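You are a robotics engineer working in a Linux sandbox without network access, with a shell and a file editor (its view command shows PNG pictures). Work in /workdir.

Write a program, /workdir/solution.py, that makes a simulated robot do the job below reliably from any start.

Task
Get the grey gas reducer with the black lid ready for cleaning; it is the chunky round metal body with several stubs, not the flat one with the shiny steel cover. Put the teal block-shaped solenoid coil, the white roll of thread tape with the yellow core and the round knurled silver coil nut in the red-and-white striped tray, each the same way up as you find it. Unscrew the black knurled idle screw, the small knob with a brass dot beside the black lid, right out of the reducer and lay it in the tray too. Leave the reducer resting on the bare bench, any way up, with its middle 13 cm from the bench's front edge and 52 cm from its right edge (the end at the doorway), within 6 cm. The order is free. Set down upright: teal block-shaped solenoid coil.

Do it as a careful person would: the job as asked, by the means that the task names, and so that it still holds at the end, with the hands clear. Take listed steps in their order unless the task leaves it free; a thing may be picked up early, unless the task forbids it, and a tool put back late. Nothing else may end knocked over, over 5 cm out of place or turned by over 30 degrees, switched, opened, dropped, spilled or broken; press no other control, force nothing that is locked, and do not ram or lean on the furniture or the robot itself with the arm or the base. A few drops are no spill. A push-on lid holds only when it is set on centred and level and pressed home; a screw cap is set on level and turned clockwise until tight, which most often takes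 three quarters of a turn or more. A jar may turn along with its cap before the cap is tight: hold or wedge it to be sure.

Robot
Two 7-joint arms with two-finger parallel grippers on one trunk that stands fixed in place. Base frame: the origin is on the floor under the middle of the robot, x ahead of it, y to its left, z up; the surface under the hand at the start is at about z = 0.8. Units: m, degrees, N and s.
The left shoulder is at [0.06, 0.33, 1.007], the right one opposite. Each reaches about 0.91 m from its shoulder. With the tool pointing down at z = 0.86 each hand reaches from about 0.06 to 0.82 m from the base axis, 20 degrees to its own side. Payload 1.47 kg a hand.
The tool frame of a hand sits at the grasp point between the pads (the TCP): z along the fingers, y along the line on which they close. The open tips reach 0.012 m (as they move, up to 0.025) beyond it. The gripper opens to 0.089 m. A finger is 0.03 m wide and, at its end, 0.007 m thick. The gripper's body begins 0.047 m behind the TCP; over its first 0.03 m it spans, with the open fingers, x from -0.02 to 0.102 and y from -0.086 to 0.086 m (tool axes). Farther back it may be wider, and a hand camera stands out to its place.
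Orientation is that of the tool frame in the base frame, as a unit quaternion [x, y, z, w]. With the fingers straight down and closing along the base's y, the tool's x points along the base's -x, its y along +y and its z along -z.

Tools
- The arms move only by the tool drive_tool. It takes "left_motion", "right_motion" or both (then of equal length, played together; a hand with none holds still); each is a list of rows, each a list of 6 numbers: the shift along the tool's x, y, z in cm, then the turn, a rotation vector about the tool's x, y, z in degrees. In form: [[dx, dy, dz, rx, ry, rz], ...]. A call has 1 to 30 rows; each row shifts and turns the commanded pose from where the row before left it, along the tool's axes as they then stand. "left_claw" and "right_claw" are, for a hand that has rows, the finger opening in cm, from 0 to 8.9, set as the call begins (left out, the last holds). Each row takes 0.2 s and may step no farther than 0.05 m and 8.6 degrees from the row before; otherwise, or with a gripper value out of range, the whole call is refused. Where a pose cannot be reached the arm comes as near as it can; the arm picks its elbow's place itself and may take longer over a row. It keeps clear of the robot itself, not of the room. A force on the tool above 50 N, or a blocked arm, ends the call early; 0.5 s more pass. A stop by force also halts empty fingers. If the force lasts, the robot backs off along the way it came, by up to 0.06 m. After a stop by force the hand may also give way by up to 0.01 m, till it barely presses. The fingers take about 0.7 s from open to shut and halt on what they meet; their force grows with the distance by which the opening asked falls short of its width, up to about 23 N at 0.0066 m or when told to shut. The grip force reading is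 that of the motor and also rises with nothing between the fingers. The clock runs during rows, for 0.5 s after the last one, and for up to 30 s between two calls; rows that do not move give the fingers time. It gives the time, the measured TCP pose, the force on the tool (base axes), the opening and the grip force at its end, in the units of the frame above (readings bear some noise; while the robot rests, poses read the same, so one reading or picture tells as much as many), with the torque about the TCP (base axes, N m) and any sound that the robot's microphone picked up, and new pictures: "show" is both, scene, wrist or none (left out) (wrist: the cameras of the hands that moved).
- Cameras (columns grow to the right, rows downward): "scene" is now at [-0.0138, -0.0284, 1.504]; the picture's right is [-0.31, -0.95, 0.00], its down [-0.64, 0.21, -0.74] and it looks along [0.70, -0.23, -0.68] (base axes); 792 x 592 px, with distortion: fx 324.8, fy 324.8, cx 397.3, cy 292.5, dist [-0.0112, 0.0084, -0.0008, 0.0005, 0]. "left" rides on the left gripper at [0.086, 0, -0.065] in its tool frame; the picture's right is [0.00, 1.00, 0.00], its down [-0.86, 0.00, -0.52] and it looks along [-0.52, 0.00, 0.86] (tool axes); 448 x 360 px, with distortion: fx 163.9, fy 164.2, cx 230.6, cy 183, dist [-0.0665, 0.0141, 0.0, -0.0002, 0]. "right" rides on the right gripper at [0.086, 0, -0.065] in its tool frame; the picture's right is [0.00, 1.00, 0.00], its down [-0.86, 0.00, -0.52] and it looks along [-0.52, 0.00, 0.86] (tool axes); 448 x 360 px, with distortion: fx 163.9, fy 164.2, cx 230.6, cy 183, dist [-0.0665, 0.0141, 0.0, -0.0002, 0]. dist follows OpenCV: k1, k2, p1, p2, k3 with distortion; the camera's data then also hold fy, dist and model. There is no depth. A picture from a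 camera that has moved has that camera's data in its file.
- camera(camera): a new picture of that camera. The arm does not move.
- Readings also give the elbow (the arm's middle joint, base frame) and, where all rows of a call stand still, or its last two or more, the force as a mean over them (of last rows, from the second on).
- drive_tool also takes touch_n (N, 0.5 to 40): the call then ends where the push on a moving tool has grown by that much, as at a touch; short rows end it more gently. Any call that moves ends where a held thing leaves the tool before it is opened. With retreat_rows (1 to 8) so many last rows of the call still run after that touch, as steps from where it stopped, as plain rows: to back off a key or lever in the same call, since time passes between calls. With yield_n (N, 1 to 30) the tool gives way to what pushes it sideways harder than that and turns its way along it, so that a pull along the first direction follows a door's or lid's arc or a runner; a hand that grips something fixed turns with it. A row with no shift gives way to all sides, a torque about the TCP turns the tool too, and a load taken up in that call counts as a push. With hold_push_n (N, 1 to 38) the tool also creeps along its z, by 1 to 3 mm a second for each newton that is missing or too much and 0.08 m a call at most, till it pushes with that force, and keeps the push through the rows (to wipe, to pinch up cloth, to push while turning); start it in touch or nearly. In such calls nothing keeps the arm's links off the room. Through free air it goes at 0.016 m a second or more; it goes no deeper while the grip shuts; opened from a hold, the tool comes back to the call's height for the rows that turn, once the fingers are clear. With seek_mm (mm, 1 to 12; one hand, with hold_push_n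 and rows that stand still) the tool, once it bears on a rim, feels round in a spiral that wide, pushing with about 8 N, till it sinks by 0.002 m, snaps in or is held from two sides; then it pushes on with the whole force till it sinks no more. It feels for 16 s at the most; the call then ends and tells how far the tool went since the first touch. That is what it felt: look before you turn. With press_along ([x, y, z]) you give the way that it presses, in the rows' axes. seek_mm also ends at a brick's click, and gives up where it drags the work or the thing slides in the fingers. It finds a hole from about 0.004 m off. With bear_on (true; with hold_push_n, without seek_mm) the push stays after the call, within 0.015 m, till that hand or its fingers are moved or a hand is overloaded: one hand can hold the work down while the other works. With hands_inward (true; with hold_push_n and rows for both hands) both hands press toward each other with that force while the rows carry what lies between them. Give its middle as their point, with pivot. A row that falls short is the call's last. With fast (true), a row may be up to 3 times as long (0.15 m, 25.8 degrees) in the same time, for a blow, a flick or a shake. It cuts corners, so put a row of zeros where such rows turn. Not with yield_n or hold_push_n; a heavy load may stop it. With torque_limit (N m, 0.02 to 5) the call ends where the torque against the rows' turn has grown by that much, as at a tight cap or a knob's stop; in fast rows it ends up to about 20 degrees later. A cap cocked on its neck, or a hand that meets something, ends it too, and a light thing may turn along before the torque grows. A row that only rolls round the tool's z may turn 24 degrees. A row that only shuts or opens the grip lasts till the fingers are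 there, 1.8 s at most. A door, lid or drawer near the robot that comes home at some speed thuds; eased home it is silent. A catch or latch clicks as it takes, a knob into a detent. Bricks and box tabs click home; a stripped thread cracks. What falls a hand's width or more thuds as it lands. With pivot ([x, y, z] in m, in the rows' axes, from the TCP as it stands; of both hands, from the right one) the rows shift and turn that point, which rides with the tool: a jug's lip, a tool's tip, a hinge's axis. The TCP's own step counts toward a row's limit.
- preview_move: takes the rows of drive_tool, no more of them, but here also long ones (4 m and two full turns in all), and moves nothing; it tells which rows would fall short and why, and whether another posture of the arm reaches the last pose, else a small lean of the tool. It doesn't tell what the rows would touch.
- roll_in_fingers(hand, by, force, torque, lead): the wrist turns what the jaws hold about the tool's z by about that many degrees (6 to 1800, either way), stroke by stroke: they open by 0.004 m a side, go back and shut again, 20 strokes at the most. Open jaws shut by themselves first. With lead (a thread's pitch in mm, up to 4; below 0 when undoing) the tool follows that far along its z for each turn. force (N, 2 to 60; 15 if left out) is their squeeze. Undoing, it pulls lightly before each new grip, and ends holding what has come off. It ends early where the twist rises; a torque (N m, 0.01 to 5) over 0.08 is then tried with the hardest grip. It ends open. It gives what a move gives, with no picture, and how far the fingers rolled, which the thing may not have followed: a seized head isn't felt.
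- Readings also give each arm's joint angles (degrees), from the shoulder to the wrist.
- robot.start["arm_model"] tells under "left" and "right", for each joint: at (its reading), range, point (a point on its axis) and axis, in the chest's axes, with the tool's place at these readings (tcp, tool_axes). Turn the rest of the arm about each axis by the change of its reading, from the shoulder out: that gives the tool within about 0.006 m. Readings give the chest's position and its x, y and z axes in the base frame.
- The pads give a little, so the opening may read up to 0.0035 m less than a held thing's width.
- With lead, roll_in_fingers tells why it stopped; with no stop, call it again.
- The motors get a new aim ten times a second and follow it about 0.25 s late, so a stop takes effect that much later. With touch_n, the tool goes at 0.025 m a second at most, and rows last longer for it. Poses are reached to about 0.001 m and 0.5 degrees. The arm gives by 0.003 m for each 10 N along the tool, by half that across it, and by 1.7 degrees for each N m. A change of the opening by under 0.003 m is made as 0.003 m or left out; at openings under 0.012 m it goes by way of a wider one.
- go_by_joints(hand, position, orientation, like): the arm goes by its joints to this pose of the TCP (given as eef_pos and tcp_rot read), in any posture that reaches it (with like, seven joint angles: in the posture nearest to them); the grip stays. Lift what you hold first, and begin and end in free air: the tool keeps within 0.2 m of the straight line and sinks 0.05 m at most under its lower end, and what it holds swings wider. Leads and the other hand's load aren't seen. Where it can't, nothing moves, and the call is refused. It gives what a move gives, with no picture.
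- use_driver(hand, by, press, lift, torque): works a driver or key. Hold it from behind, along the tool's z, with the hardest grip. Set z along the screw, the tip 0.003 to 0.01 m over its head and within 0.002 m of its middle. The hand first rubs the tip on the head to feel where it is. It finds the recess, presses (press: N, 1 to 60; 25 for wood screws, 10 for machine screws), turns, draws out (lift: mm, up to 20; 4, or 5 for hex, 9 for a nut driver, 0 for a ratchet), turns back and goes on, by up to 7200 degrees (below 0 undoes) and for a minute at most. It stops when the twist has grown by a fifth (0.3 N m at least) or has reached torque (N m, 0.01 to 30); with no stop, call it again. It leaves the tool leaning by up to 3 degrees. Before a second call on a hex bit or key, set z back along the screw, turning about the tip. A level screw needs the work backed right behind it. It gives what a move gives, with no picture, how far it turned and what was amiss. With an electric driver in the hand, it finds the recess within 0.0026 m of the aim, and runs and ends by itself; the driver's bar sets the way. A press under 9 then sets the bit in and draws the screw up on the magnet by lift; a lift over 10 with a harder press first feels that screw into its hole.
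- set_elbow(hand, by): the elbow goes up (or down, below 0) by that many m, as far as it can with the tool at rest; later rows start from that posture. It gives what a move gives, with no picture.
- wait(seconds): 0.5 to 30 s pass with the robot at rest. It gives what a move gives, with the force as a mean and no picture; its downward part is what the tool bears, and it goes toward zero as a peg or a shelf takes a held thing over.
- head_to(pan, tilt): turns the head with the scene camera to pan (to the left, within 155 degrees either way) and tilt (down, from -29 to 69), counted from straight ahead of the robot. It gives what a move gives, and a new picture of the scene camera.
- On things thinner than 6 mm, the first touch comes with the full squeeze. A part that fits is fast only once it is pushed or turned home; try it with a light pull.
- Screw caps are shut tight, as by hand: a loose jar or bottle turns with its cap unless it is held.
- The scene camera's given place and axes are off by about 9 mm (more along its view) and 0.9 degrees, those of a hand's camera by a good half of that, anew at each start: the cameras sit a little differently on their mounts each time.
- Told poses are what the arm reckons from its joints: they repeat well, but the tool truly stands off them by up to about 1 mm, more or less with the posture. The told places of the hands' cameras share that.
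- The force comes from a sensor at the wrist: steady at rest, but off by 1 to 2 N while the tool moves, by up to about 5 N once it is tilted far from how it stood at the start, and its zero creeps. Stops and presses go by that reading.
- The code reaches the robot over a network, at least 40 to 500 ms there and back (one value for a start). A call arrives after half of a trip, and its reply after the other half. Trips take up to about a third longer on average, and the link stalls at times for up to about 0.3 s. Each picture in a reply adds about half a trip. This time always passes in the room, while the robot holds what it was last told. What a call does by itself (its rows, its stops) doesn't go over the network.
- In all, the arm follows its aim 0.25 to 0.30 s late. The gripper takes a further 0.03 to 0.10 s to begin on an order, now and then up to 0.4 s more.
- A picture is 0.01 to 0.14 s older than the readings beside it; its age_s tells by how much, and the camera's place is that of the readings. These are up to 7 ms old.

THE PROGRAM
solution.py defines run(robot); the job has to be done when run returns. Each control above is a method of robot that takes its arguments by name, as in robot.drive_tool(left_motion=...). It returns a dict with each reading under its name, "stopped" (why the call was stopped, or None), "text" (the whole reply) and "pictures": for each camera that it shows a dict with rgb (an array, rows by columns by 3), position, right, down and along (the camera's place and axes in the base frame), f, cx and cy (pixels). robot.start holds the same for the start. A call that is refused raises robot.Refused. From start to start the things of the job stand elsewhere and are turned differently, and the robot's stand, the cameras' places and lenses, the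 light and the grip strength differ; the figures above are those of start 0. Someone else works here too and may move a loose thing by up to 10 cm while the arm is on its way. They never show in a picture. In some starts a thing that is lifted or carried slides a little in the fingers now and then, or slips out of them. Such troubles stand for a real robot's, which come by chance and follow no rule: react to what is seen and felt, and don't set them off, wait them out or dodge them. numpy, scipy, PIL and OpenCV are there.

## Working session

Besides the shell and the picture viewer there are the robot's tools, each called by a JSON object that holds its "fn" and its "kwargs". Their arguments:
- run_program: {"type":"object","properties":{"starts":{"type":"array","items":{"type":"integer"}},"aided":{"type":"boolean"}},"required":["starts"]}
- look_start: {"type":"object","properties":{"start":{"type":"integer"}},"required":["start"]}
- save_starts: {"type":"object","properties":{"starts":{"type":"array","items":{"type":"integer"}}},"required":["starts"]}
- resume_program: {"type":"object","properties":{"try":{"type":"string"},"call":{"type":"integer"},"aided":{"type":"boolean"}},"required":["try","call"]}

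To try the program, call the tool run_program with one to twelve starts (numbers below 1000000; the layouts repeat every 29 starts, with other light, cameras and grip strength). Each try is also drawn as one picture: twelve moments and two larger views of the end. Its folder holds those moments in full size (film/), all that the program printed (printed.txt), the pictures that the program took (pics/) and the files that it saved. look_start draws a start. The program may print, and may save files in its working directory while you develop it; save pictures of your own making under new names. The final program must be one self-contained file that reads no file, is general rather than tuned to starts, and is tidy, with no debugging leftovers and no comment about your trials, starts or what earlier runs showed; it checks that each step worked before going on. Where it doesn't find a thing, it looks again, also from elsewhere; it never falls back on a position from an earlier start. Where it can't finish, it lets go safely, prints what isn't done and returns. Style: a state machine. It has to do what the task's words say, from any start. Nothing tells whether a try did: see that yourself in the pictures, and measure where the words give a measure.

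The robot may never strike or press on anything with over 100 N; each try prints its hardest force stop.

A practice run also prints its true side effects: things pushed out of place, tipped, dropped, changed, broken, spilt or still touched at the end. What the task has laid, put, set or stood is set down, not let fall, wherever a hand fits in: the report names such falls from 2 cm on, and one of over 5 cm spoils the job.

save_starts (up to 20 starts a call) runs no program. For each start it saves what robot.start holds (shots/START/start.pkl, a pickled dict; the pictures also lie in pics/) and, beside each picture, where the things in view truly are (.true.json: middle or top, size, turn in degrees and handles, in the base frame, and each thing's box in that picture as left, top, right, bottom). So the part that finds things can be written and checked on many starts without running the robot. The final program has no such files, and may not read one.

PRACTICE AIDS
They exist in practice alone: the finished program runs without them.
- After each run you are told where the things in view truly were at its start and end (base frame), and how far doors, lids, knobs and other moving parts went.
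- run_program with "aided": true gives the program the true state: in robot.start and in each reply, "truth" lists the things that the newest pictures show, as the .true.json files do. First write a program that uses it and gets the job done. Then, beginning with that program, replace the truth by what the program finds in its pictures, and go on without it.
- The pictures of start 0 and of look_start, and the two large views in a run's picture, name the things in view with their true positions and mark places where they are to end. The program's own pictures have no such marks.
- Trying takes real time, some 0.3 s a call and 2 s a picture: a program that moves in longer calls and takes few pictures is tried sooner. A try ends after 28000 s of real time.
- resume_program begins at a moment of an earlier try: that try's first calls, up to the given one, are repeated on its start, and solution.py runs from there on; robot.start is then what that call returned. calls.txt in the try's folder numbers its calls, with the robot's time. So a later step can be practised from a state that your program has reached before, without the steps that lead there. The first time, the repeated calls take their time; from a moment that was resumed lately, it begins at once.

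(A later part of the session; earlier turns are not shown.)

```bash
cd /workdir && cat src/00_head.py src/05_things.py src/40_plan.py
```

```text
"""Gets the gas reducer ready for cleaning: small parts and idle screw into the tray, reducer to its place."""
import itertools
from collections import Counter, namedtuple
from enum import Enum, auto

import cv2
import numpy as np
from scipy import ndimage
from scipy.optimize import least_squares
from scipy.spatial import cKDTree
from scipy.spatial.transform import Rotation

BENCH_Z = 0.8
MAT_Z = BENCH_Z + 0.005
GOAL_FROM_CORNER = np.array([0.13, 0.52, 0.0])  # from the front edge, from the right edge
X, Y, Z = np.eye(3)
STILL = [0.0] * 6

Pose = namedtuple("Pose", "p R")


class Setback(Exception):
    """A step did not come out as planned."""


class NoWay(Setback):
    """No move was found that gets a hand to its aim; nothing has moved."""


# ---------------------------------------------------------------- geometry

def unit(v):
    v = np.asarray(v, float)
    return v / np.linalg.norm(v, axis=-1, keepdims=True)


def wrap(angle, period=360.0):
    return (angle + period / 2) % period - period / 2


def level(azimuth):
    """The level unit vector that points to this azimuth."""
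    return np.array([np.cos(np.radians(azimuth)), np.sin(np.radians(azimuth)), 0.0])


def azimuth_of(v):
    return float(np.degrees(np.arctan2(v[1], v[0])))


def turn_about(axis, angle):
    x, y, z = axis
    k = np.array([[0, -z, y], [z, 0, -x], [-y, x, 0]])
    a = np.radians(angle)
    return np.eye(3) + np.sin(a) * k + (1 - np.cos(a)) * k @ k


def rz(angle):
    return turn_about(Z, angle)


def rotation_vector(R):
    return Rotation.from_matrix(R).as_rotvec(degrees=True)


def frame(z, x):
    z = unit(z)
    x = unit(x - z * (z @ x))
    return np.column_stack([x, np.cross(z, x), z])


def downward(heading, tilt=0.0):
    """Fingers down, hand camera toward heading; a tilt lifts the camera and points the fingers that way."""
    t = np.radians(tilt)
    return frame(np.sin(t) * level(heading) - np.cos(t) * Z, level(heading))


def swing(z):
    """The shortest rotation that takes straight down to z."""
    axis = np.cross(-Z, z)
    if np.linalg.norm(axis) < 1e-6:
        return np.eye(3)
    return turn_about(unit(axis), np.degrees(np.arccos(np.clip(-z[2], -1, 1))))


def heading_of(R):
    return azimuth_of(swing(R[:, 2]).T @ R[:, 0])


def tilt_of(R):
    return float(np.degrees(np.arccos(np.clip(R[2, 2], -1, 1))))


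def placed(points, pose):
    return points @ pose.R.T + pose.p


def compose(base, pose):
    return Pose(placed(pose.p, base), base.R @ pose.R)


def inverted(pose):
    return Pose(-pose.R.T @ pose.p, pose.R.T)


def relative(pose, base):
    return compose(inverted(base), pose)


def shifted(pose, by):
    return Pose(pose.p + by, pose.R)


def at_height(pose, z):
    return Pose(np.append(pose.p[:2], z), pose.R)


def backed(pose, distance):
    return shifted(pose, -distance * pose.R[:, 2])


def gap(a, b):
    """Distance and angle between two poses."""
    return np.linalg.norm(a.p - b.p), np.linalg.norm(rotation_vector(a.R.T @ b.R))


def between(a, b, step, turn, yaw=None):
    """Poses on the straight way from a to b; yaw is the change of heading, by default the shortest."""
    start = heading_of(a.R)
    if yaw is None:
        yaw = wrap(heading_of(b.R) - start)
    lean = np.degrees(np.arccos(np.clip(a.R[:, 2] @ b.R[:, 2], -1, 1)))
    count = int(np.ceil(max(np.linalg.norm(b.p - a.p) / step, (abs(yaw) + 1.3 * lean) / turn, 1)))
    return [Pose(a.p + (b.p - a.p) * t,
                 swing(unit(a.R[:, 2] * (1 - t) + b.R[:, 2] * t)) @ downward(start + yaw * t))
            for t in np.arange(1, count + 1) / count]



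# ---------------------------------------------------------------- the things

# A thing's frame has its origin in its middle; the screw's lies in its knob and the tray's in its foot. The x axis
# runs along the tray, toward the coil's terminals and toward the screw's tip.
# A part's step is the angle between the ways in which it can be gripped, its slot the place in the tray meant for it.
Part = namedtuple("Part", "width height step slot")
PARTS = {"tape": Part(0.055, 0.016, 15, (0.002, 0.0)),
         "coil": Part(0.036, 0.039, 90, (-0.050, 0.0)),
         "nut": Part(0.020, 0.013, 15, (0.058, 0.022)),
         "screw": Part(0.0186, 0.0186, 90, (0.054, -0.020))}
ROUND_PARTS, ANY_WAY_UP = ("tape", "nut"), ("screw",)
KNOB_HALF, SCREW_TIP, THREAD_LENGTH, STROKE_LEAD = 0.007, 0.025, 0.011, 0.001 / 6
TRAY_FLOOR, TRAY_RIM = 0.002, 0.021
TRAY_INSIDE, TRAY_OUTSIDE = np.array([0.085, 0.044]), np.array([0.096, 0.056])  # half lengths

# The reducer has its z along the stubs and the screw, and its lid facing -y. It rests on the rim of its drum and
# two rear pins, which gives it this stance on a level top.
REDUCER_STANCE = Pose(0.052 * Z, turn_about(X, -61))
KNOB_TOP = np.array([0.0718, -0.0342, 0.0645])
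DRUM_GRIP, DRUM_WIDTH = np.array([0.004, -0.026, 0.025]), 0.075
# Its cylinders in mm: the axis, the other two coordinates of the axis, the two ends, the radius.
REDUCER_CYLINDERS = [
    ("y", (3.5, -20.5), -48, 2, 69), ("y", (3.5, -20.5), 2, 6, 72), ("y", (3.5, -20.5), -58, -48, 66),
    ("y", (71.8, 18.5), -59, 4, 13.7), ("y", (71.8, 18.5), -63.5, -59, 7),
    ("z", (71.8, -34.2), 18, 64.5, 10), ("z", (3.5, -23), 45, 66, 12.5),
    ("z", (40.5, -23), 30, 53, 14), ("z", (40.5, -23), 53, 93, 7.8),
    ("z", (-33.5, -23), 30, 53, 14), ("z", (-33.5, -23), 53, 93, 7.8),
    ("z", (-70, -26), 0, 55, 13), ("z", (-70, -26), 55, 94, 6),
    ("y", (32.3, 10.5), 6, 30, 8), ("y", (32.3, 10.5), 30, 63.5, 4),
    ("y", (-25, 10), 6, 30, 10), ("y", (-25, 10), 30, 62, 4),
] + [("y", 73.3 * level(bolt)[:2] + (3.5, -20.5), -55, 6, 5) for bolt in range(0, 360, 60)]


def cylinder_surface(radius, low, high, spacing=0.003):
    """Points on a cylinder round the z axis."""
    rings = [(radius, z) for z in np.linspace(low, high, int((high - low) / spacing) + 2)]
    rings += itertools.product(np.linspace(0, radius, int(radius / spacing) + 2)[:-1], (low, high))
    return np.array([r * level(azimuth) + z * Z for r, z in rings
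                     for azimuth in np.linspace(0, 360, int(2 * np.pi * r / spacing) + 1, endpoint=False)])


def box_surface(low, high, spacing=0.003):
    axes = [np.linspace(a, b, int((b - a) / spacing) + 2) for a, b in zip(low, high)]
    grid = np.stack(np.meshgrid(*axes), -1).reshape(-1, 3)
    return grid[(np.isclose(grid, low) | np.isclose(grid, high)).any(1)]


def reducer_surface():
    points = []
    for axis, (a, b), low, high, radius in REDUCER_CYLINDERS:
        shell = cylinder_surface(radius, low, high, 4.0) + [a, b, 0]
        points.append(shell[:, [0, 2, 1]] if axis == "y" else shell)
    return np.vstack(points) / 1000


def tray_surface():
    (a, b), (c, d) = TRAY_INSIDE, TRAY_OUTSIDE
    walls = [box_surface((a, -d, 0.0), (c, d, TRAY_RIM)), box_surface((-c, b, 0.0), (c, d, TRAY_RIM))]
    return np.vstack(walls + [wall * [-1, -1, 1] for wall in walls])


SURFACES = {
    "tape": cylinder_surface(0.0275, -0.008, 0.008),
    "nut": cylinder_surface(0.0105, -0.0065, 0.0065),
    "coil": np.vstack([box_surface((-0.020, -0.018, -0.0195), (0.020, 0.018, 0.0195)),
                       box_surface((0.020, -0.011, 0.007), (0.031, 0.011, 0.011))]),
    "screw": np.vstack([cylinder_surface(0.0093, -0.007, 0.007), cylinder_surface(0.0035, 0.007, 0.025)])[:, ::-1],
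    "tray": tray_surface(),
    "reducer": reducer_surface(),
}
TAPE_SHAFT = cylinder_surface(0.030, TRAY_FLOOR, 0.04) + (*PARTS["tape"].slot, 0)  # its way down into the tray
# What the hands keep away from, as seen from the bench's corner: the clutter at its back and the door post.
SURROUNDINGS = np.vstack([box_surface((0.66, 0.0, 0.0), (0.661, 1.0, 0.5), 0.02),
                          box_surface((0.45, -0.1, 0.0), (0.66, 0.0, 0.6), 0.02)])


def foot_of(name, pose):
    """The height of a thing's lowest point."""
    return placed(SURFACES[name], pose)[:, 2].min()


def standing(name, R, point):
    """The pose of a thing that is turned by R and has its foot on the level of this point, its middle above it."""
    return Pose(point - foot_of(name, Pose(np.zeros(3), R)) * Z, R)


def as_spheres(points, every=3):
    return np.column_stack([points[::every], np.zeros(len(points[::every]))])


class Obstacles:
    """The surfaces of known things and further points, for keeping clear of them."""

    def __init__(self, poses, points=()):
        surfaces = [placed(SURFACES[name], pose) for name, pose in poses.items()]
        self.tree = cKDTree(np.vstack([*surfaces, *points, np.zeros(3)]))

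    def clearance(self, spheres, poses):
        """The least distance of the spheres (x, y, z, radius) from any thing, over these poses."""
        centres = np.stack([placed(spheres[:, :3], pose) for pose in poses])
        return float((np.minimum(self.tree.query(centres, distance_upper_bound=0.1)[0], 0.1) - spheres[:, 3]).min())


# ---------------------------------------------------------------- planning

Grasp = namedtuple("Grasp", "arm pose width opening loose")  # loose: good only for moving the part as it lies
# A thing in the fingers: its surface in the tool frame, the tool's pose in the frame of the thing as it will rest,
# and, after a loose grasp, the attitude in which it is to be set down again.
Hold = namedtuple("Hold", "name width load tool lying", defaults=[None])
GRASP_PLAY, TIGHT_PLAY, RELEASE_PLAY, KNOB_PLAY = 0.020, 0.008, 0.007, 0.013  # the fingers' gap beyond a thing's width
# By how much of its top a tall part is taken: as a rule, where the tray's wall is in the way, and to stand it up.
GRIP_BAND, NARROW_BAND, WIDE_BAND = 0.020, 0.011, 0.032
HOVER = 0.075
KNOB_DEPTH = 0.017  # from the TCP to the top of the knob while it is screwed in


def is_upright(pose):
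    return tilt_of(pose.R) < 1


def in_tray(pose, tray):
    return bool((abs(relative(pose, tray).p[:2]) < (TRAY_INSIDE + TRAY_OUTSIDE) / 2).all())


def hold_of(name, pose, tool, width, loose=False):
    load = placed(SURFACES[name], relative(pose, tool))
    return Hold(name, width, load, relative(tool, pose), pose.R if loose else None)


def drawn_screw(width):
    """The screw as it comes out of the reducer. It is laid down tip first, leaning, and sinks onto its side."""
    middle = KNOB_DEPTH - THREAD_LENGTH + KNOB_HALF
    load = placed(SURFACES["screw"], Pose(middle * Z, turn_about(Y, -90)))
    tip = Pose(SCREW_TIP * X + (0.002 - PARTS["screw"].height / 2) * Z, downward(0, 40))
    return Hold("screw", width, load, backed(tip, middle + SCREW_TIP))


def knob_grip(reducer):
    """The tool pose from which a stroke begins; the fingers pass the next stub at both ends of it."""
    return compose(reducer, Pose(KNOB_TOP + KNOB_DEPTH * Z, downward(0) @ rz(50)))


def drum_grip(reducer):
    return compose(reducer, Pose(DRUM_GRIP, downward(0)))


def above_bench(hand, pose):
    body = hand[hand[:, 2] < -0.04]
    return (placed(body[:, :3], pose)[:, 2] - body[:, 3]).min() > MAT_Z + 0.005


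def shuts_freely(tool, width, play, obstacles):
    """Whether nothing else would get between the fingers along with the part."""
    return all(obstacles.clearance(hand_shape(width + share * play), [tool]) > 0 for share in (0.0, 0.5))


def seated(name, pose, R, up, band, play):
    """Grasps (tool pose, width, by how much the pads reach past the middle) turned by R that take a part by a band at
    its top; up points to that top. They go as deep as the ground allows, both here and where it is set down."""
    points = SURFACES[name] @ pose.R.T
    across, heights = points @ R[:, 1], points @ up
    width = np.ptp(across)
    middle = up * (heights.max() - min(band, np.ptp(heights)) / 2) + R[:, 1] * (across.min() + across.max()) / 2
    aside = np.linspace(-0.011, 0.011, 23)
    depth = np.full(len(aside), 0.013)
    for top, deepest in ((Z, np.inf), (up, band / 2)):
        slope, height = top @ R, ((middle - points) @ top).max()
        corners = 0.015 * abs(slope[0]) + aside * slope[0] + ((width + play) / 2 + 0.007) * abs(slope[1])
        depth = np.minimum(depth, (min(height - 0.002, deepest) - corners) / -slope[2])
    reach = np.minimum(depth, 0.015 - abs(aside))
    for i in {int(np.argmax(reach - 0.01 * abs(aside))), 0, 3, len(aside) - 4, len(aside) - 1}:
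        if reach[i] > 0.002:
            tool = Pose(pose.p + middle - R @ [aside[i], 0, fingertip(width) - depth[i]], R)
            yield tool, width, reach[i] - 0.1 * abs(aside[i])


def part_grasps(name, pose, loose, arms, obstacles):
    """The grasps that have room round a part, the best first."""
    axes, options = np.eye(3) if loose else pose.R, []
    as_it_is, tall = loose or is_upright(pose), PARTS[name].height > GRIP_BAND
    bands = (GRIP_BAND, NARROW_BAND if as_it_is else WIDE_BAND) if tall else (GRIP_BAND,)
    for heading, tilt in itertools.product(range(0, 360, 15 if loose else PARTS[name].step),
                                           (0, 15, 30, 45) if as_it_is else range(-20, 75, 10)):
        R = axes @ downward(heading, tilt)
        lean, seats = 180 - tilt_of(R), []
        for band, play in itertools.product(bands, (GRASP_PLAY, TIGHT_PLAY)) if lean < 75 else ():
            for tool, width, reach in seated(name, pose, R, axes[:, 2], band, play):
                hand = hand_shape(width + play)
                room = obstacles.clearance(hand, [backed(tool, back) for back in (0.0, 0.012, 0.025, 0.05, HOVER)])
                if room > 0.001 and above_bench(hand, tool) and shuts_freely(tool, width, play, obstacles):
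                    cost = 2 * (width - play - band) - min(room, 0.025) - 2 * min(reach, 0.006)
                    seats.append((cost + 0.0002 * (abs(tilt) + lean), tool, width, play))
        for arm in arms if seats else ():
            cost, tool, width, play = min(seats, key=lambda seat: seat[0])
            twist = abs(wrap(heading_of(R) - arm.bearing(tool)))
            if twist < 160:
                cost += 0.00005 * twist + 0.012 * (arm.side > 0)
                options.append((cost, Grasp(arm, tool, width, width + play, loose)))
    return [grasp for _, grasp in sorted(options, key=lambda option: option[0])]


def places(name, ground, wanted, limits, attitudes, obstacles, margin=0.003):
    """Poses on the level of ground, within limits of it and near wanted, into which a thing can be lowered; each with
    a cost."""
    steps = np.arange(-40, 41) * max(0.004, margin / 3)
    grid = np.add(wanted, np.stack(np.meshgrid(steps, steps), -1).reshape(-1, 2))
    grid = grid[(abs(grid) <= limits).all(1)]
    body, found, points = as_spheres(SURFACES[name]), [], 0
    resting = [standing(name, ground.R @ attitude, np.zeros(3)) for attitude in attitudes]
    for offset in grid[np.argsort(np.linalg.norm(grid - wanted, axis=1))]:
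        poses = [shifted(pose, placed(np.append(offset, 0), ground)) for pose in resting]
        rooms = [obstacles.clearance(body, [shifted(pose, rise * Z) for rise in (0.0, 0.013, 0.026)])
                 for pose in (poses[:1] if name in ROUND_PARTS else poses)]
        found += [(pose, 0.15 * np.linalg.norm(offset - wanted) - min(room, 0.005))
                  for pose, room in zip(poses, itertools.cycle(rooms)) if room > margin]
        points += max(rooms) > margin
        if points == 24:
            break
    return found


def tray_places(name, attitude, tray, obstacles):
    part, turns = PARTS[name], range(0, 360, PARTS[name].step)
    return places(name, shifted(tray, TRAY_FLOOR * Z), part.slot, TRAY_INSIDE - part.width / 2,
                  [rz(turn) @ attitude for turn in turns], obstacles)


def reducer_places(goal, obstacles):
    attitudes = [rz(turn) @ REDUCER_STANCE.R for turn in (198, 183, 213)]
    return places("reducer", goal, (0, 0), (0.025, 0.036), attitudes, obstacles)


def spare_places(name, attitude, corner, obstacles):
    """Places along the front of the bench where a part has room to be taken anew."""
    attitudes = [rz(turn) @ attitude for turn in range(0, 360, 30)]
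    strip = compose(corner, Pose(np.array([0.15, 0.33, 0.0]), np.eye(3)))
    return places(name, strip, (0.0, 0.15), (0.05, 0.26), attitudes, obstacles, 0.05)


def carry_way(arm, start, joints, release, hold, obstacles):
    """The lowest clear way from start to a pose above the release, or None."""
    end = arm.posture(release)
    if end is None:
        return None
    if hold.name == "reducer":
        step, turn, lowest = 0.012, 3.0, 0.015
    else:  # so high that a part that has slid to the fingers' ends still passes the tray's rim
        step, turn, lowest = 0.02, 5.0, TRAY_RIM - 0.007 + min(PARTS[hold.name].height, GRIP_BAND)
    straight = [start] + between(start, release, step, turn, arm.winding(release, end) - arm.winding(start, joints))
    feet = np.array([placed(hold.load, pose)[:, 2].min() for pose in straight]) - MAT_Z
    sinking = np.clip(1 - np.arange(len(straight)) / max(len(straight) / 2, 4), 0, 1)
    shape = np.vstack([hand_shape(hold.width), as_spheres(hold.load)])
    for lift in np.arange(lowest, 0.12, 0.008):
        rises = lift + max(feet[0] - lift, 0) * sinking - feet
        way = [shifted(pose, rise * Z) for pose, rise in zip(straight, rises)]
        if obstacles.clearance(shape, way[:1]) < 0.001 and lift > lowest + 0.02:
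            return None
        if obstacles.clearance(shape, way[:3]) > 0.002 and obstacles.clearance(shape, way[3:] or way) > 0.007:
            way = between(start, way[0], step / 2.5, turn) + way
            return None if arm.follows(way[::2] + [release], joints) is None else way
    return None


def plan_carry(arm, start, joints, hold, targets, obstacles):
    """The pose at which the held thing rests at the best of the targets and the way there, or None."""
    hand, options = hand_shape(hold.width + RELEASE_PLAY), []
    for target, cost in targets:
        release = compose(target, hold.tool)
        heading = heading_of(release.R)
        room = obstacles.clearance(hand, [release, shifted(release, 0.02 * Z)])
        if room > 0 and abs(wrap(heading - arm.bearing(release))) < 160 and above_bench(hand, release):
            turn = abs(wrap(heading - heading_of(start.R)))
            stretch = max(release.R[:, 2] @ level(arm.bearing(release)), 0)  # a straight wrist tends to flip over
            awkward = 0 if hold.name == "reducer" else 0.00001 * turn + 0.01 * stretch
            options.append((cost - min(room, 0.008) + awkward, release))
    tried = Counter()
    for _, release in sorted(options, key=lambda option: option[0]):
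        heading = round(heading_of(release.R))
        tried[heading] += 1
        way = carry_way(arm, start, joints, release, hold, obstacles) if tried[heading] <= 2 else None
        if way:
            return release, way
    return None


def plan_grasp(name, pose, loose, arms, targets, obstacles):
    """The best grasp from which the part can be taken to one of the targets, or None."""
    for grasp in part_grasps(name, pose, loose, arms, obstacles)[:40]:
        joints = grasp.arm.follows([grasp.pose], grasp.arm.posture(backed(grasp.pose, HOVER)))
        hold = hold_of(name, pose, grasp.pose, grasp.width)
        if joints is not None and plan_carry(grasp.arm, grasp.pose, joints, hold, targets, obstacles):
            return grasp
    return None
```

```bash
cd /workdir && cat src/10_arm.py src/20_view.py
```

```text
# ---------------------------------------------------------------- the arms

CAMERA_PLACE = np.array([0.086, 0.0, -0.065])
CAMERA_AXIS = unit([-0.518, 0.0, 0.855])
PAST_THE_LOAD = unit([-0.27, 0.0, 0.96])  # a line of sight that a held part does not block
WIDE_OPEN = 0.089


def fingertip(opening):
    """How far the tips reach beyond the TCP: the fingers swing forward as they shut."""
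    return np.sqrt(0.055 ** 2 - (opening / 2 - 0.009) ** 2) - 0.030


def hand_shape(opening):
    """Fingers, knuckles, body, camera and wrist as spheres (x, y, z, radius) in the tool frame."""
    half, tip = min(opening, WIDE_OPEN) / 2, fingertip(min(opening, WIDE_OPEN))
    spheres = [(x, side * (half + r), z, r) for x in (-0.011, 0.0, 0.011) for side in (-1, 1)
               for z, r in ((tip - 0.004, 0.004), (tip - 0.014, 0.005), (tip - 0.026, 0.007), (tip - 0.040, 0.009))]
    spheres += [(0.0, y, -0.067, 0.020) for y in np.linspace(-1, 1, 7) * (half + 0.026)]
    spheres += [(x, y, -0.062, 0.015) for x in (0.035, 0.06, 0.087) for y in (-0.012, 0.012)]
    spheres += [(x, y, -0.087, 0.012) for x in (-0.032, 0.032) for y in np.linspace(-0.05, 0.05, 6)]
    spheres += [(0.0, y, -0.125, 0.045) for y in (-0.025, 0.025)]
    spheres += [(0.0, 0.0, z, 0.048) for z in (-0.17, -0.21, -0.25)]
    return np.array(spheres)


def looking_at(target, eye, heading, sight=CAMERA_AXIS):
    """The tool pose whose camera is at eye and has the target on this line of sight."""
    R = frame(np.asarray(target) - eye, level(heading)) @ frame(sight, level(0)).T
    return Pose(np.asarray(eye) - R @ CAMERA_PLACE, R)


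class Link:
    """The robot together with its newest readings."""

    def __init__(self, robot):
        self.robot = robot
        self.reading = robot.start

    def call(self, control, **arguments):
        try:
            self.reading = getattr(self.robot, control)(**arguments)
        except self.robot.Refused as refusal:
            raise Setback(f"{control} was refused: {refusal}") from refusal
        dev_reply(self.reading)  #DEV
        return self.reading

    @property
    def has_dropped(self):
        return "left the tool" in (self.reading.get("stopped") or "")


class Arm:
    """One arm: its kinematics, its moves and its camera."""

    def __init__(self, link, name):
        self.link, self.name = link, name
        self.side = 1 if name == "left" else -1
        start = link.robot.start
        model = start["arm_model"][name]
        axes, chest = np.array(start["chest axes"]).T, np.array(start["chest position"])
        self.zero = np.array(model["at"], float)
        self.limits = np.array(model["range"], float)
        self.points = np.array(model["point"]) @ axes.T + chest
        self.axes = unit(np.array(model["axis"]) @ axes.T)
        self.tool = Pose(axes @ model["tcp"] + chest, axes @ np.array(model["tool_axes"]).T)
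        self.shoulder = self.points[0]
        self.ready = Pose(self.shoulder + 0.45 * level(-25 * self.side) + 0.06 * Z, downward(-25 * self.side))
        self.rest = Pose(self.shoulder + 0.45 * level(35 * self.side) + 0.09 * Z, downward(35 * self.side))
        self.camera_error = None

    # readings

    def read(self, key):
        return np.array(self.link.reading[f"{self.name}_{key}"], float)

    @property
    def pose(self):
        return Pose(self.read("eef_pos"), Rotation.from_quat(self.read("tcp_rot")).as_matrix())

    @property
    def joints(self):
        return self.read("joint angles")

    @property
    def opening(self):
        return float(self.read("opening"))

    @property
    def force(self):
        return self.read("mean force" if f"{self.name}_mean force" in self.link.reading else "force")

    def look(self, load=None):
        """A new picture of the hand's camera; load is the surface of a held thing, in the tool frame."""
        picture = self.link.robot.camera(camera=self.name)["pictures"][self.name]
        pieces = hand_outline(self.opening) + ([] if load is None else [load])
        return View(picture, [placed(piece, self.pose) for piece in pieces], self.camera_error)

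    # kinematics

    def forward(self, joints):
        R, shift, points, axes = np.eye(3), np.zeros(3), [], []
        for axis, point, angle in zip(self.axes, self.points, joints - self.zero):
            points.append(R @ point + shift)
            axes.append(R @ axis)
            turn = turn_about(axis, angle)
            shift = shift + R @ (point - turn @ point)
            R = R @ turn
        return Pose(R @ self.tool.p + shift, R @ self.tool.R), np.array(points), np.array(axes)

    def inverse(self, pose, joints, rounds=30):
        """Joint angles near the given ones that reach the pose clear of all limits, or None."""
        low, high = self.limits[:, 0] + 5, self.limits[:, 1] - 5
        low[3], high[3] = 33, 168  # the elbow neither stretched nor folded shut
        for _ in range(rounds):
            now, points, axes = self.forward(joints)
            error = np.concatenate([pose.p - now.p, 0.25 * np.radians(rotation_vector(pose.R @ now.R.T))])
            if np.linalg.norm(error) < 5e-4:
                return joints
            jacobian = np.vstack([np.cross(axes, now.p - points).T, 0.25 * axes.T])
            for _ in range(3):
                step = np.degrees(jacobian.T @ np.linalg.solve(jacobian @ jacobian.T + 2e-4 * np.eye(6), error))
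                blocked = ((joints <= low) & (step < 0)) | ((joints >= high) & (step > 0))
                if not blocked.any():
                    break
                jacobian[:, blocked] = 0
            joints = np.clip(joints + step * min(1, 20 / max(abs(step).max(), 1e-9)), low, high)
        return None

    def bearing(self, pose):
        """The azimuth of the wrist as seen from the shoulder."""
        return azimuth_of(backed(pose, 0.25).p - self.shoulder)

    def posture(self, pose, needed=False):
        """An elbow-up posture for the pose, or None. The wrist bends upward only for a pose that is needed."""
        bearing = self.bearing(pose)
        roll = np.clip(wrap(8 + self.side * (heading_of(pose.R) - bearing)), -160, 160)
        joints = self.inverse(pose, np.array([-self.side * bearing, 20, 0, 105, 0, 60, roll]))
        return None if joints is None or joints[5] < (-70 if needed else -20) or abs(joints[2]) > 100 else joints

    def winding(self, pose, joints):
        """The heading of the pose, counted on through full turns as the last joint is."""
        expected = self.bearing(pose) + self.side * (joints[6] - 8)
        return expected + wrap(heading_of(pose.R) - expected)

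    def follows(self, poses, joints):
        """The posture after following these poses from the given one, or None if one is out of reach."""
        for pose in poses:
            if joints is not None:
                joints = self.inverse(pose, joints, rounds=15)
        return joints

    # moves

    def rows(self, rows, opening=None, **options):
        """Plays rows; returns why they were stopped, or None."""
        options[f"{self.name}_motion"] = rows
        if opening is not None:
            options[f"{self.name}_claw"] = round(100 * min(opening, WIDE_OPEN), 2)
        return self.link.call("drive_tool", **options)["stopped"]

    def play(self, poses, opening=None, **options):
        """Goes through the poses, one a row; returns why it was stopped, or None."""
        (p, R), rows = self.pose, []
        for pose in poses:
            shift = np.round(100 * R.T @ (pose.p - p), 2)
            turn = np.round(rotation_vector(R.T @ pose.R), 2)
            rows.append([*shift.tolist(), *turn.tolist()])
            p, R = p + R @ shift / 100, R @ Rotation.from_rotvec(turn, degrees=True).as_matrix()
        for first in range(0, len(rows), 30):
            stopped = self.rows(rows[first:first + 30], opening, **options)
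            if stopped:
                return stopped
        return None

    def go(self, goal, step=0.04, turn=7.0, yaw=None, opening=None):
        """A straight move through free air."""
        self.arrive(between(self.pose, goal, step, turn, yaw), opening)

    def arrive(self, poses, opening=None, slack=0.008):
        stopped = self.play(poses, opening)
        distance, angle = gap(self.pose, poses[-1])
        log('   go', self.name, poses[-1].p.round(3), 'err %.1f mm %.1f deg' % (distance * 1000, angle), self.joints.round().astype(int), stopped or (self.link.reading['text'][:300] if distance > 0.006 else '')) if stopped or distance > 0.002 or angle > 1 else None  #DEV
        if stopped or distance > slack or angle > 4:
            raise Setback(stopped or f"the {self.name} hand fell short of its aim")

    def feel(self, goal, force=2.5):
        """Creeps toward the goal; returns whether something was touched on the way."""
        return bool(self.play(between(self.pose, goal, 0.003, 2.0), touch_n=force))

    def grip(self, opening):
        self.rows([STILL] * 5, opening)
        return self.opening

    def within_reach(self, pose):
        """The pose, drawn in toward the shoulder as far as it takes to reach it."""
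        inward = -level(azimuth_of(pose.p - self.shoulder))
        drawn = (shifted(pose, distance * inward) for distance in np.arange(0.0, 0.3, 0.04))
        return next((near for near in drawn if self.posture(near) is not None), pose)

    def route(self, goal, obstacles, shape):
        """The lowest way to the goal that the arm can follow with room to spare round the hand."""
        here, joints = self.pose, self.posture(goal, needed=True)
        if joints is None:
            raise NoWay(f"the {self.name} hand cannot reach its aim")
        yaw = self.winding(goal, joints) - self.winding(here, self.joints)
        wanted = min(0.035, obstacles.clearance(shape, [here, goal]) - 0.002)
        ways = []
        for rise in (None, 0.0, 0.04, 0.08, 0.13, 0.19):
            if rise is None:
                way = between(here, goal, 0.035, 7.0, yaw)
            else:
                height = max(here.p[2], goal.p[2]) + rise
                leave, reach = (self.within_reach(at_height(pose, height)) for pose in (here, goal))
                way = (between(here, leave, 0.03, 7.0) + [leave] + between(leave, reach, 0.035, 7.0, yaw)
                       + [reach] + between(reach, goal, 0.03, 7.0))
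            ways.append((obstacles.clearance(shape, way), way))
            if ways[-1][0] >= wanted and self.follows(way[1::2], self.joints) is not None:
                return way
        for room, way in sorted(ways, key=lambda option: -option[0]):
            if room > 0.004 and self.follows(way[1::2], self.joints) is not None:
                return way
        raise NoWay(f"the {self.name} hand has no free way to its aim")

    def travel(self, goal, obstacles, opening=None, load=None):
        """Goes to a pose in free air, round the things that are known; load is the surface of a held thing."""
        shape = hand_shape(max(self.opening, opening or 0.0))
        if load is not None:
            return self.arrive(self.route(goal, obstacles, np.vstack([shape, as_spheres(load)])))
        if self.is_wound():
            self.unwind(obstacles)
        try:
            way = self.route(goal, obstacles, shape)
        except NoWay:
            if self.posture(goal, needed=True) is None:
                raise
            self.unwind(obstacles)
            way = self.route(goal, obstacles, shape)
        return self.arrive(way, opening)

    def jump(self, goal):
        """Goes by the joints from one pose high above the bench to another, ending with the elbow up."""
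        joints = self.posture(goal)
        if joints is None:
            raise NoWay(f"the {self.name} hand cannot reach its aim")
        stopped = self.link.call("go_by_joints", hand=self.name, position=goal.p.tolist(), like=joints.tolist(),
                                 orientation=Rotation.from_matrix(goal.R).as_quat().tolist())["stopped"]
        log('   jump', self.joints.round(), joints.round(), gap(self.pose, goal)) if abs(self.joints - joints).max() > 25 or gap(self.pose, goal)[0] > 0.003 else None  #DEV
        if stopped:
            raise Setback(stopped)

    def is_wound(self):
        """Whether the shoulder has wound itself toward its limits, or the wrist has flipped over."""
        joints = self.joints
        return abs(joints[[0, 2, 4]]).max() > 100 or joints[5] < -10

    def unwind(self, obstacles):
        """Takes the empty hand up and back, and from there to the ready posture."""
        log('   unwind', self.joints.round())  #DEV
        try:
            way = self.route(self.ready, obstacles, hand_shape(self.opening))
        except NoWay:
            log('   unwind by rising')  #DEV
            way = between(self.pose, self.within_reach(at_height(self.pose, self.ready.p[2])), 0.03, 7.0)
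        self.play(way)
        if self.pose.p[2] < self.ready.p[2] - 0.06:
            raise Setback(f"the {self.name} hand did not get clear of the bench")
        self.jump(self.ready)

    def park(self, obstacles):
        if gap(self.pose, self.rest)[0] > 0.02:
            self.travel(self.rest, obstacles)

# ---------------------------------------------------------------- pictures

def hand_outline(opening):
    """The corners of the convex pieces of the gripper that its own camera sees, in the tool frame."""
    half, tip = min(opening, WIDE_OPEN) / 2, fingertip(min(opening, WIDE_OPEN))
    pieces = []
    for side in (-1, 1):
        for corners in (((half - 0.001, tip + 0.001), (half + 0.009, tip + 0.001), (half - 0.002, tip - 0.045),
                         (half + 0.016, tip - 0.045)),
                        ((half - 0.002, tip - 0.039), (half + 0.019, tip - 0.039), (0.008, -0.066),
                         (half + 0.036, -0.066))):
            pieces.append(np.array([(x, side * y, z) for x in (-0.017, 0.017) for y, z in corners]))
    return pieces + [np.array(list(itertools.product((-0.037, 0.037), (-0.07, 0.07), (-0.048, -0.075))))]


class View:
    """A picture with the camera that took it; hidden lists convex things (as points) that block its sight."""

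    def __init__(self, picture, hidden, error=None):
        self.rgb = np.ascontiguousarray(picture["rgb"], np.uint8)
        self.K = np.array([[picture["f"], 0, picture["cx"]],
                           [0, picture.get("fy", picture["f"]), picture["cy"]], [0, 0, 1]], float)
        self.dist = np.array(picture.get("dist", np.zeros(5)), float)
        u, _, vt = np.linalg.svd(np.column_stack([picture["right"], picture["down"], picture["along"]]))
        self.told = Pose(np.array(picture["position"], float), u @ vt)
        red, green, blue = np.moveaxis(cv2.GaussianBlur(np.float32(self.rgb), (0, 0), 0.6) + 8, -1, 0)
        self.tones = np.log(np.dstack([(red + green + blue) / 3, (red + green) / (2 * blue), red / green]))
        self.hidden = hidden
        self.correct(np.zeros(6) if error is None else error)

    def correct(self, error):
        """Applies the camera's mounting error: a shift and a rotation vector in its own axes."""
        self.p, self.R = compose(self.told, Pose(error[:3], Rotation.from_rotvec(error[3:]).as_matrix()))
        self.free = np.zeros(self.rgb.shape[:2], np.float32)
        self.free[2:-2, 2:-2] = 1
        for points in self.hidden:
            cv2.fillConvexPoly(self.free, cv2.convexHull(self.project(points).astype(np.int32)), 0)

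    def sample(self, points):
        """The tones (light, yellow, red) at a table of points, and whether each of them is in sight."""
        pixels = np.float32(self.project(points))
        return (cv2.remap(self.tones, pixels, None, cv2.INTER_LINEAR),
                cv2.remap(self.free, pixels, None, cv2.INTER_LINEAR))

    def project(self, points):
        q = (points - self.p) @ self.R
        depth = np.maximum(q[..., 2], 1e-3)
        x, y = np.clip(q[..., 0] / depth, -3, 3), np.clip(q[..., 1] / depth, -3, 3)
        k1, k2, p1, p2 = self.dist[:4]
        r2 = x * x + y * y
        gain = 1 + k1 * r2 + k2 * r2 * r2
        u = x * gain + 2 * p1 * x * y + p2 * (r2 + 2 * x * x)
        v = y * gain + p1 * (r2 + 2 * y * y) + 2 * p2 * x * y
        return np.stack([u * self.K[0, 0] + self.K[0, 2], v * self.K[1, 1] + self.K[1, 2]], -1)

    def directions(self, pixels):
        """The lines of sight through these pixels, in the camera's axes."""
        flat = cv2.undistortPointsIter(np.asarray(pixels, float).reshape(-1, 1, 2), self.K, self.dist, None, None,
                                       (cv2.TERM_CRITERIA_COUNT, 20, 0)).reshape(-1, 2)
        return np.column_stack([flat, np.ones(len(flat))])


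def matched_directions(views):
    """For each pair of views, the lines of sight to the details that both show."""
    sift, details = cv2.SIFT_create(1200, contrastThreshold=0.012), []
    for view in views:
        grey = cv2.cvtColor(view.rgb, cv2.COLOR_RGB2GRAY)
        grey = np.uint8(255 * np.clip(grey / np.percentile(grey, 99.5), 0, 1) ** 0.6)
        points, descriptors = sift.detectAndCompute(grey, cv2.erode(np.uint8(view.free), np.ones((21, 21))))
        if len(points) >= 10:
            pixels = np.array([point.pt for point in points]) - 0.25  # SIFT's places are a quarter pixel off
            details.append((view.told, view.directions(pixels), descriptors))
    for (a, rays_a, of_a), (b, rays_b, of_b) in itertools.combinations(details, 2):
        pairs = np.array([(best.queryIdx, best.trainIdx) for best, second in cv2.BFMatcher().knnMatch(of_a, of_b, 2)
                          if best.distance < 0.72 * second.distance])
        if len(pairs) and np.linalg.norm(a.p - b.p) > 0.02:
            yield a, b, rays_a[pairs[:, 0]], rays_b[pairs[:, 1]]


def mounting_error(views):
    """How a hand's camera really sits: the correction that makes the lines of sight to common details meet."""
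    matches, scale = list(matched_directions(views)), np.repeat([0.005, 0.01], 3)

    def misses(x):
        mount = Pose(x[:3] * scale[0], Rotation.from_rotvec(x[3:] * scale[3]).as_matrix())
        pixels = [0.3 * x]
        for a, b, rays_a, rays_b in matches:
            a, b = compose(a, mount), compose(b, mount)
            normal_a, normal_b = np.cross(b.p - a.p, rays_a @ a.R.T), np.cross(b.p - a.p, rays_b @ b.R.T)
            slope = np.hypot(*(np.linalg.norm((n @ c.R)[:, :2], axis=1) for n, c in ((normal_b, a), (normal_a, b))))
            pixels.append((normal_a * (rays_b @ b.R.T)).sum(1) / slope * views[0].K[0, 0])
        return np.concatenate(pixels)

    x = np.zeros(6)
    for tolerance in (2.0, 0.6, 0.3):
        x = least_squares(misses, x, loss="cauchy", f_scale=tolerance).x
    log('   calib', (abs(misses(x)) < 0.7).sum(), len(misses(x)), (x * scale * [1000, 1000, 1000, 57.3, 57.3, 57.3]).round(2))  #DEV
    if (abs(misses(x)) < 0.7).sum() < 100:
        raise Setback("too few details were seen twice to calibrate the camera")
    return x * scale
```

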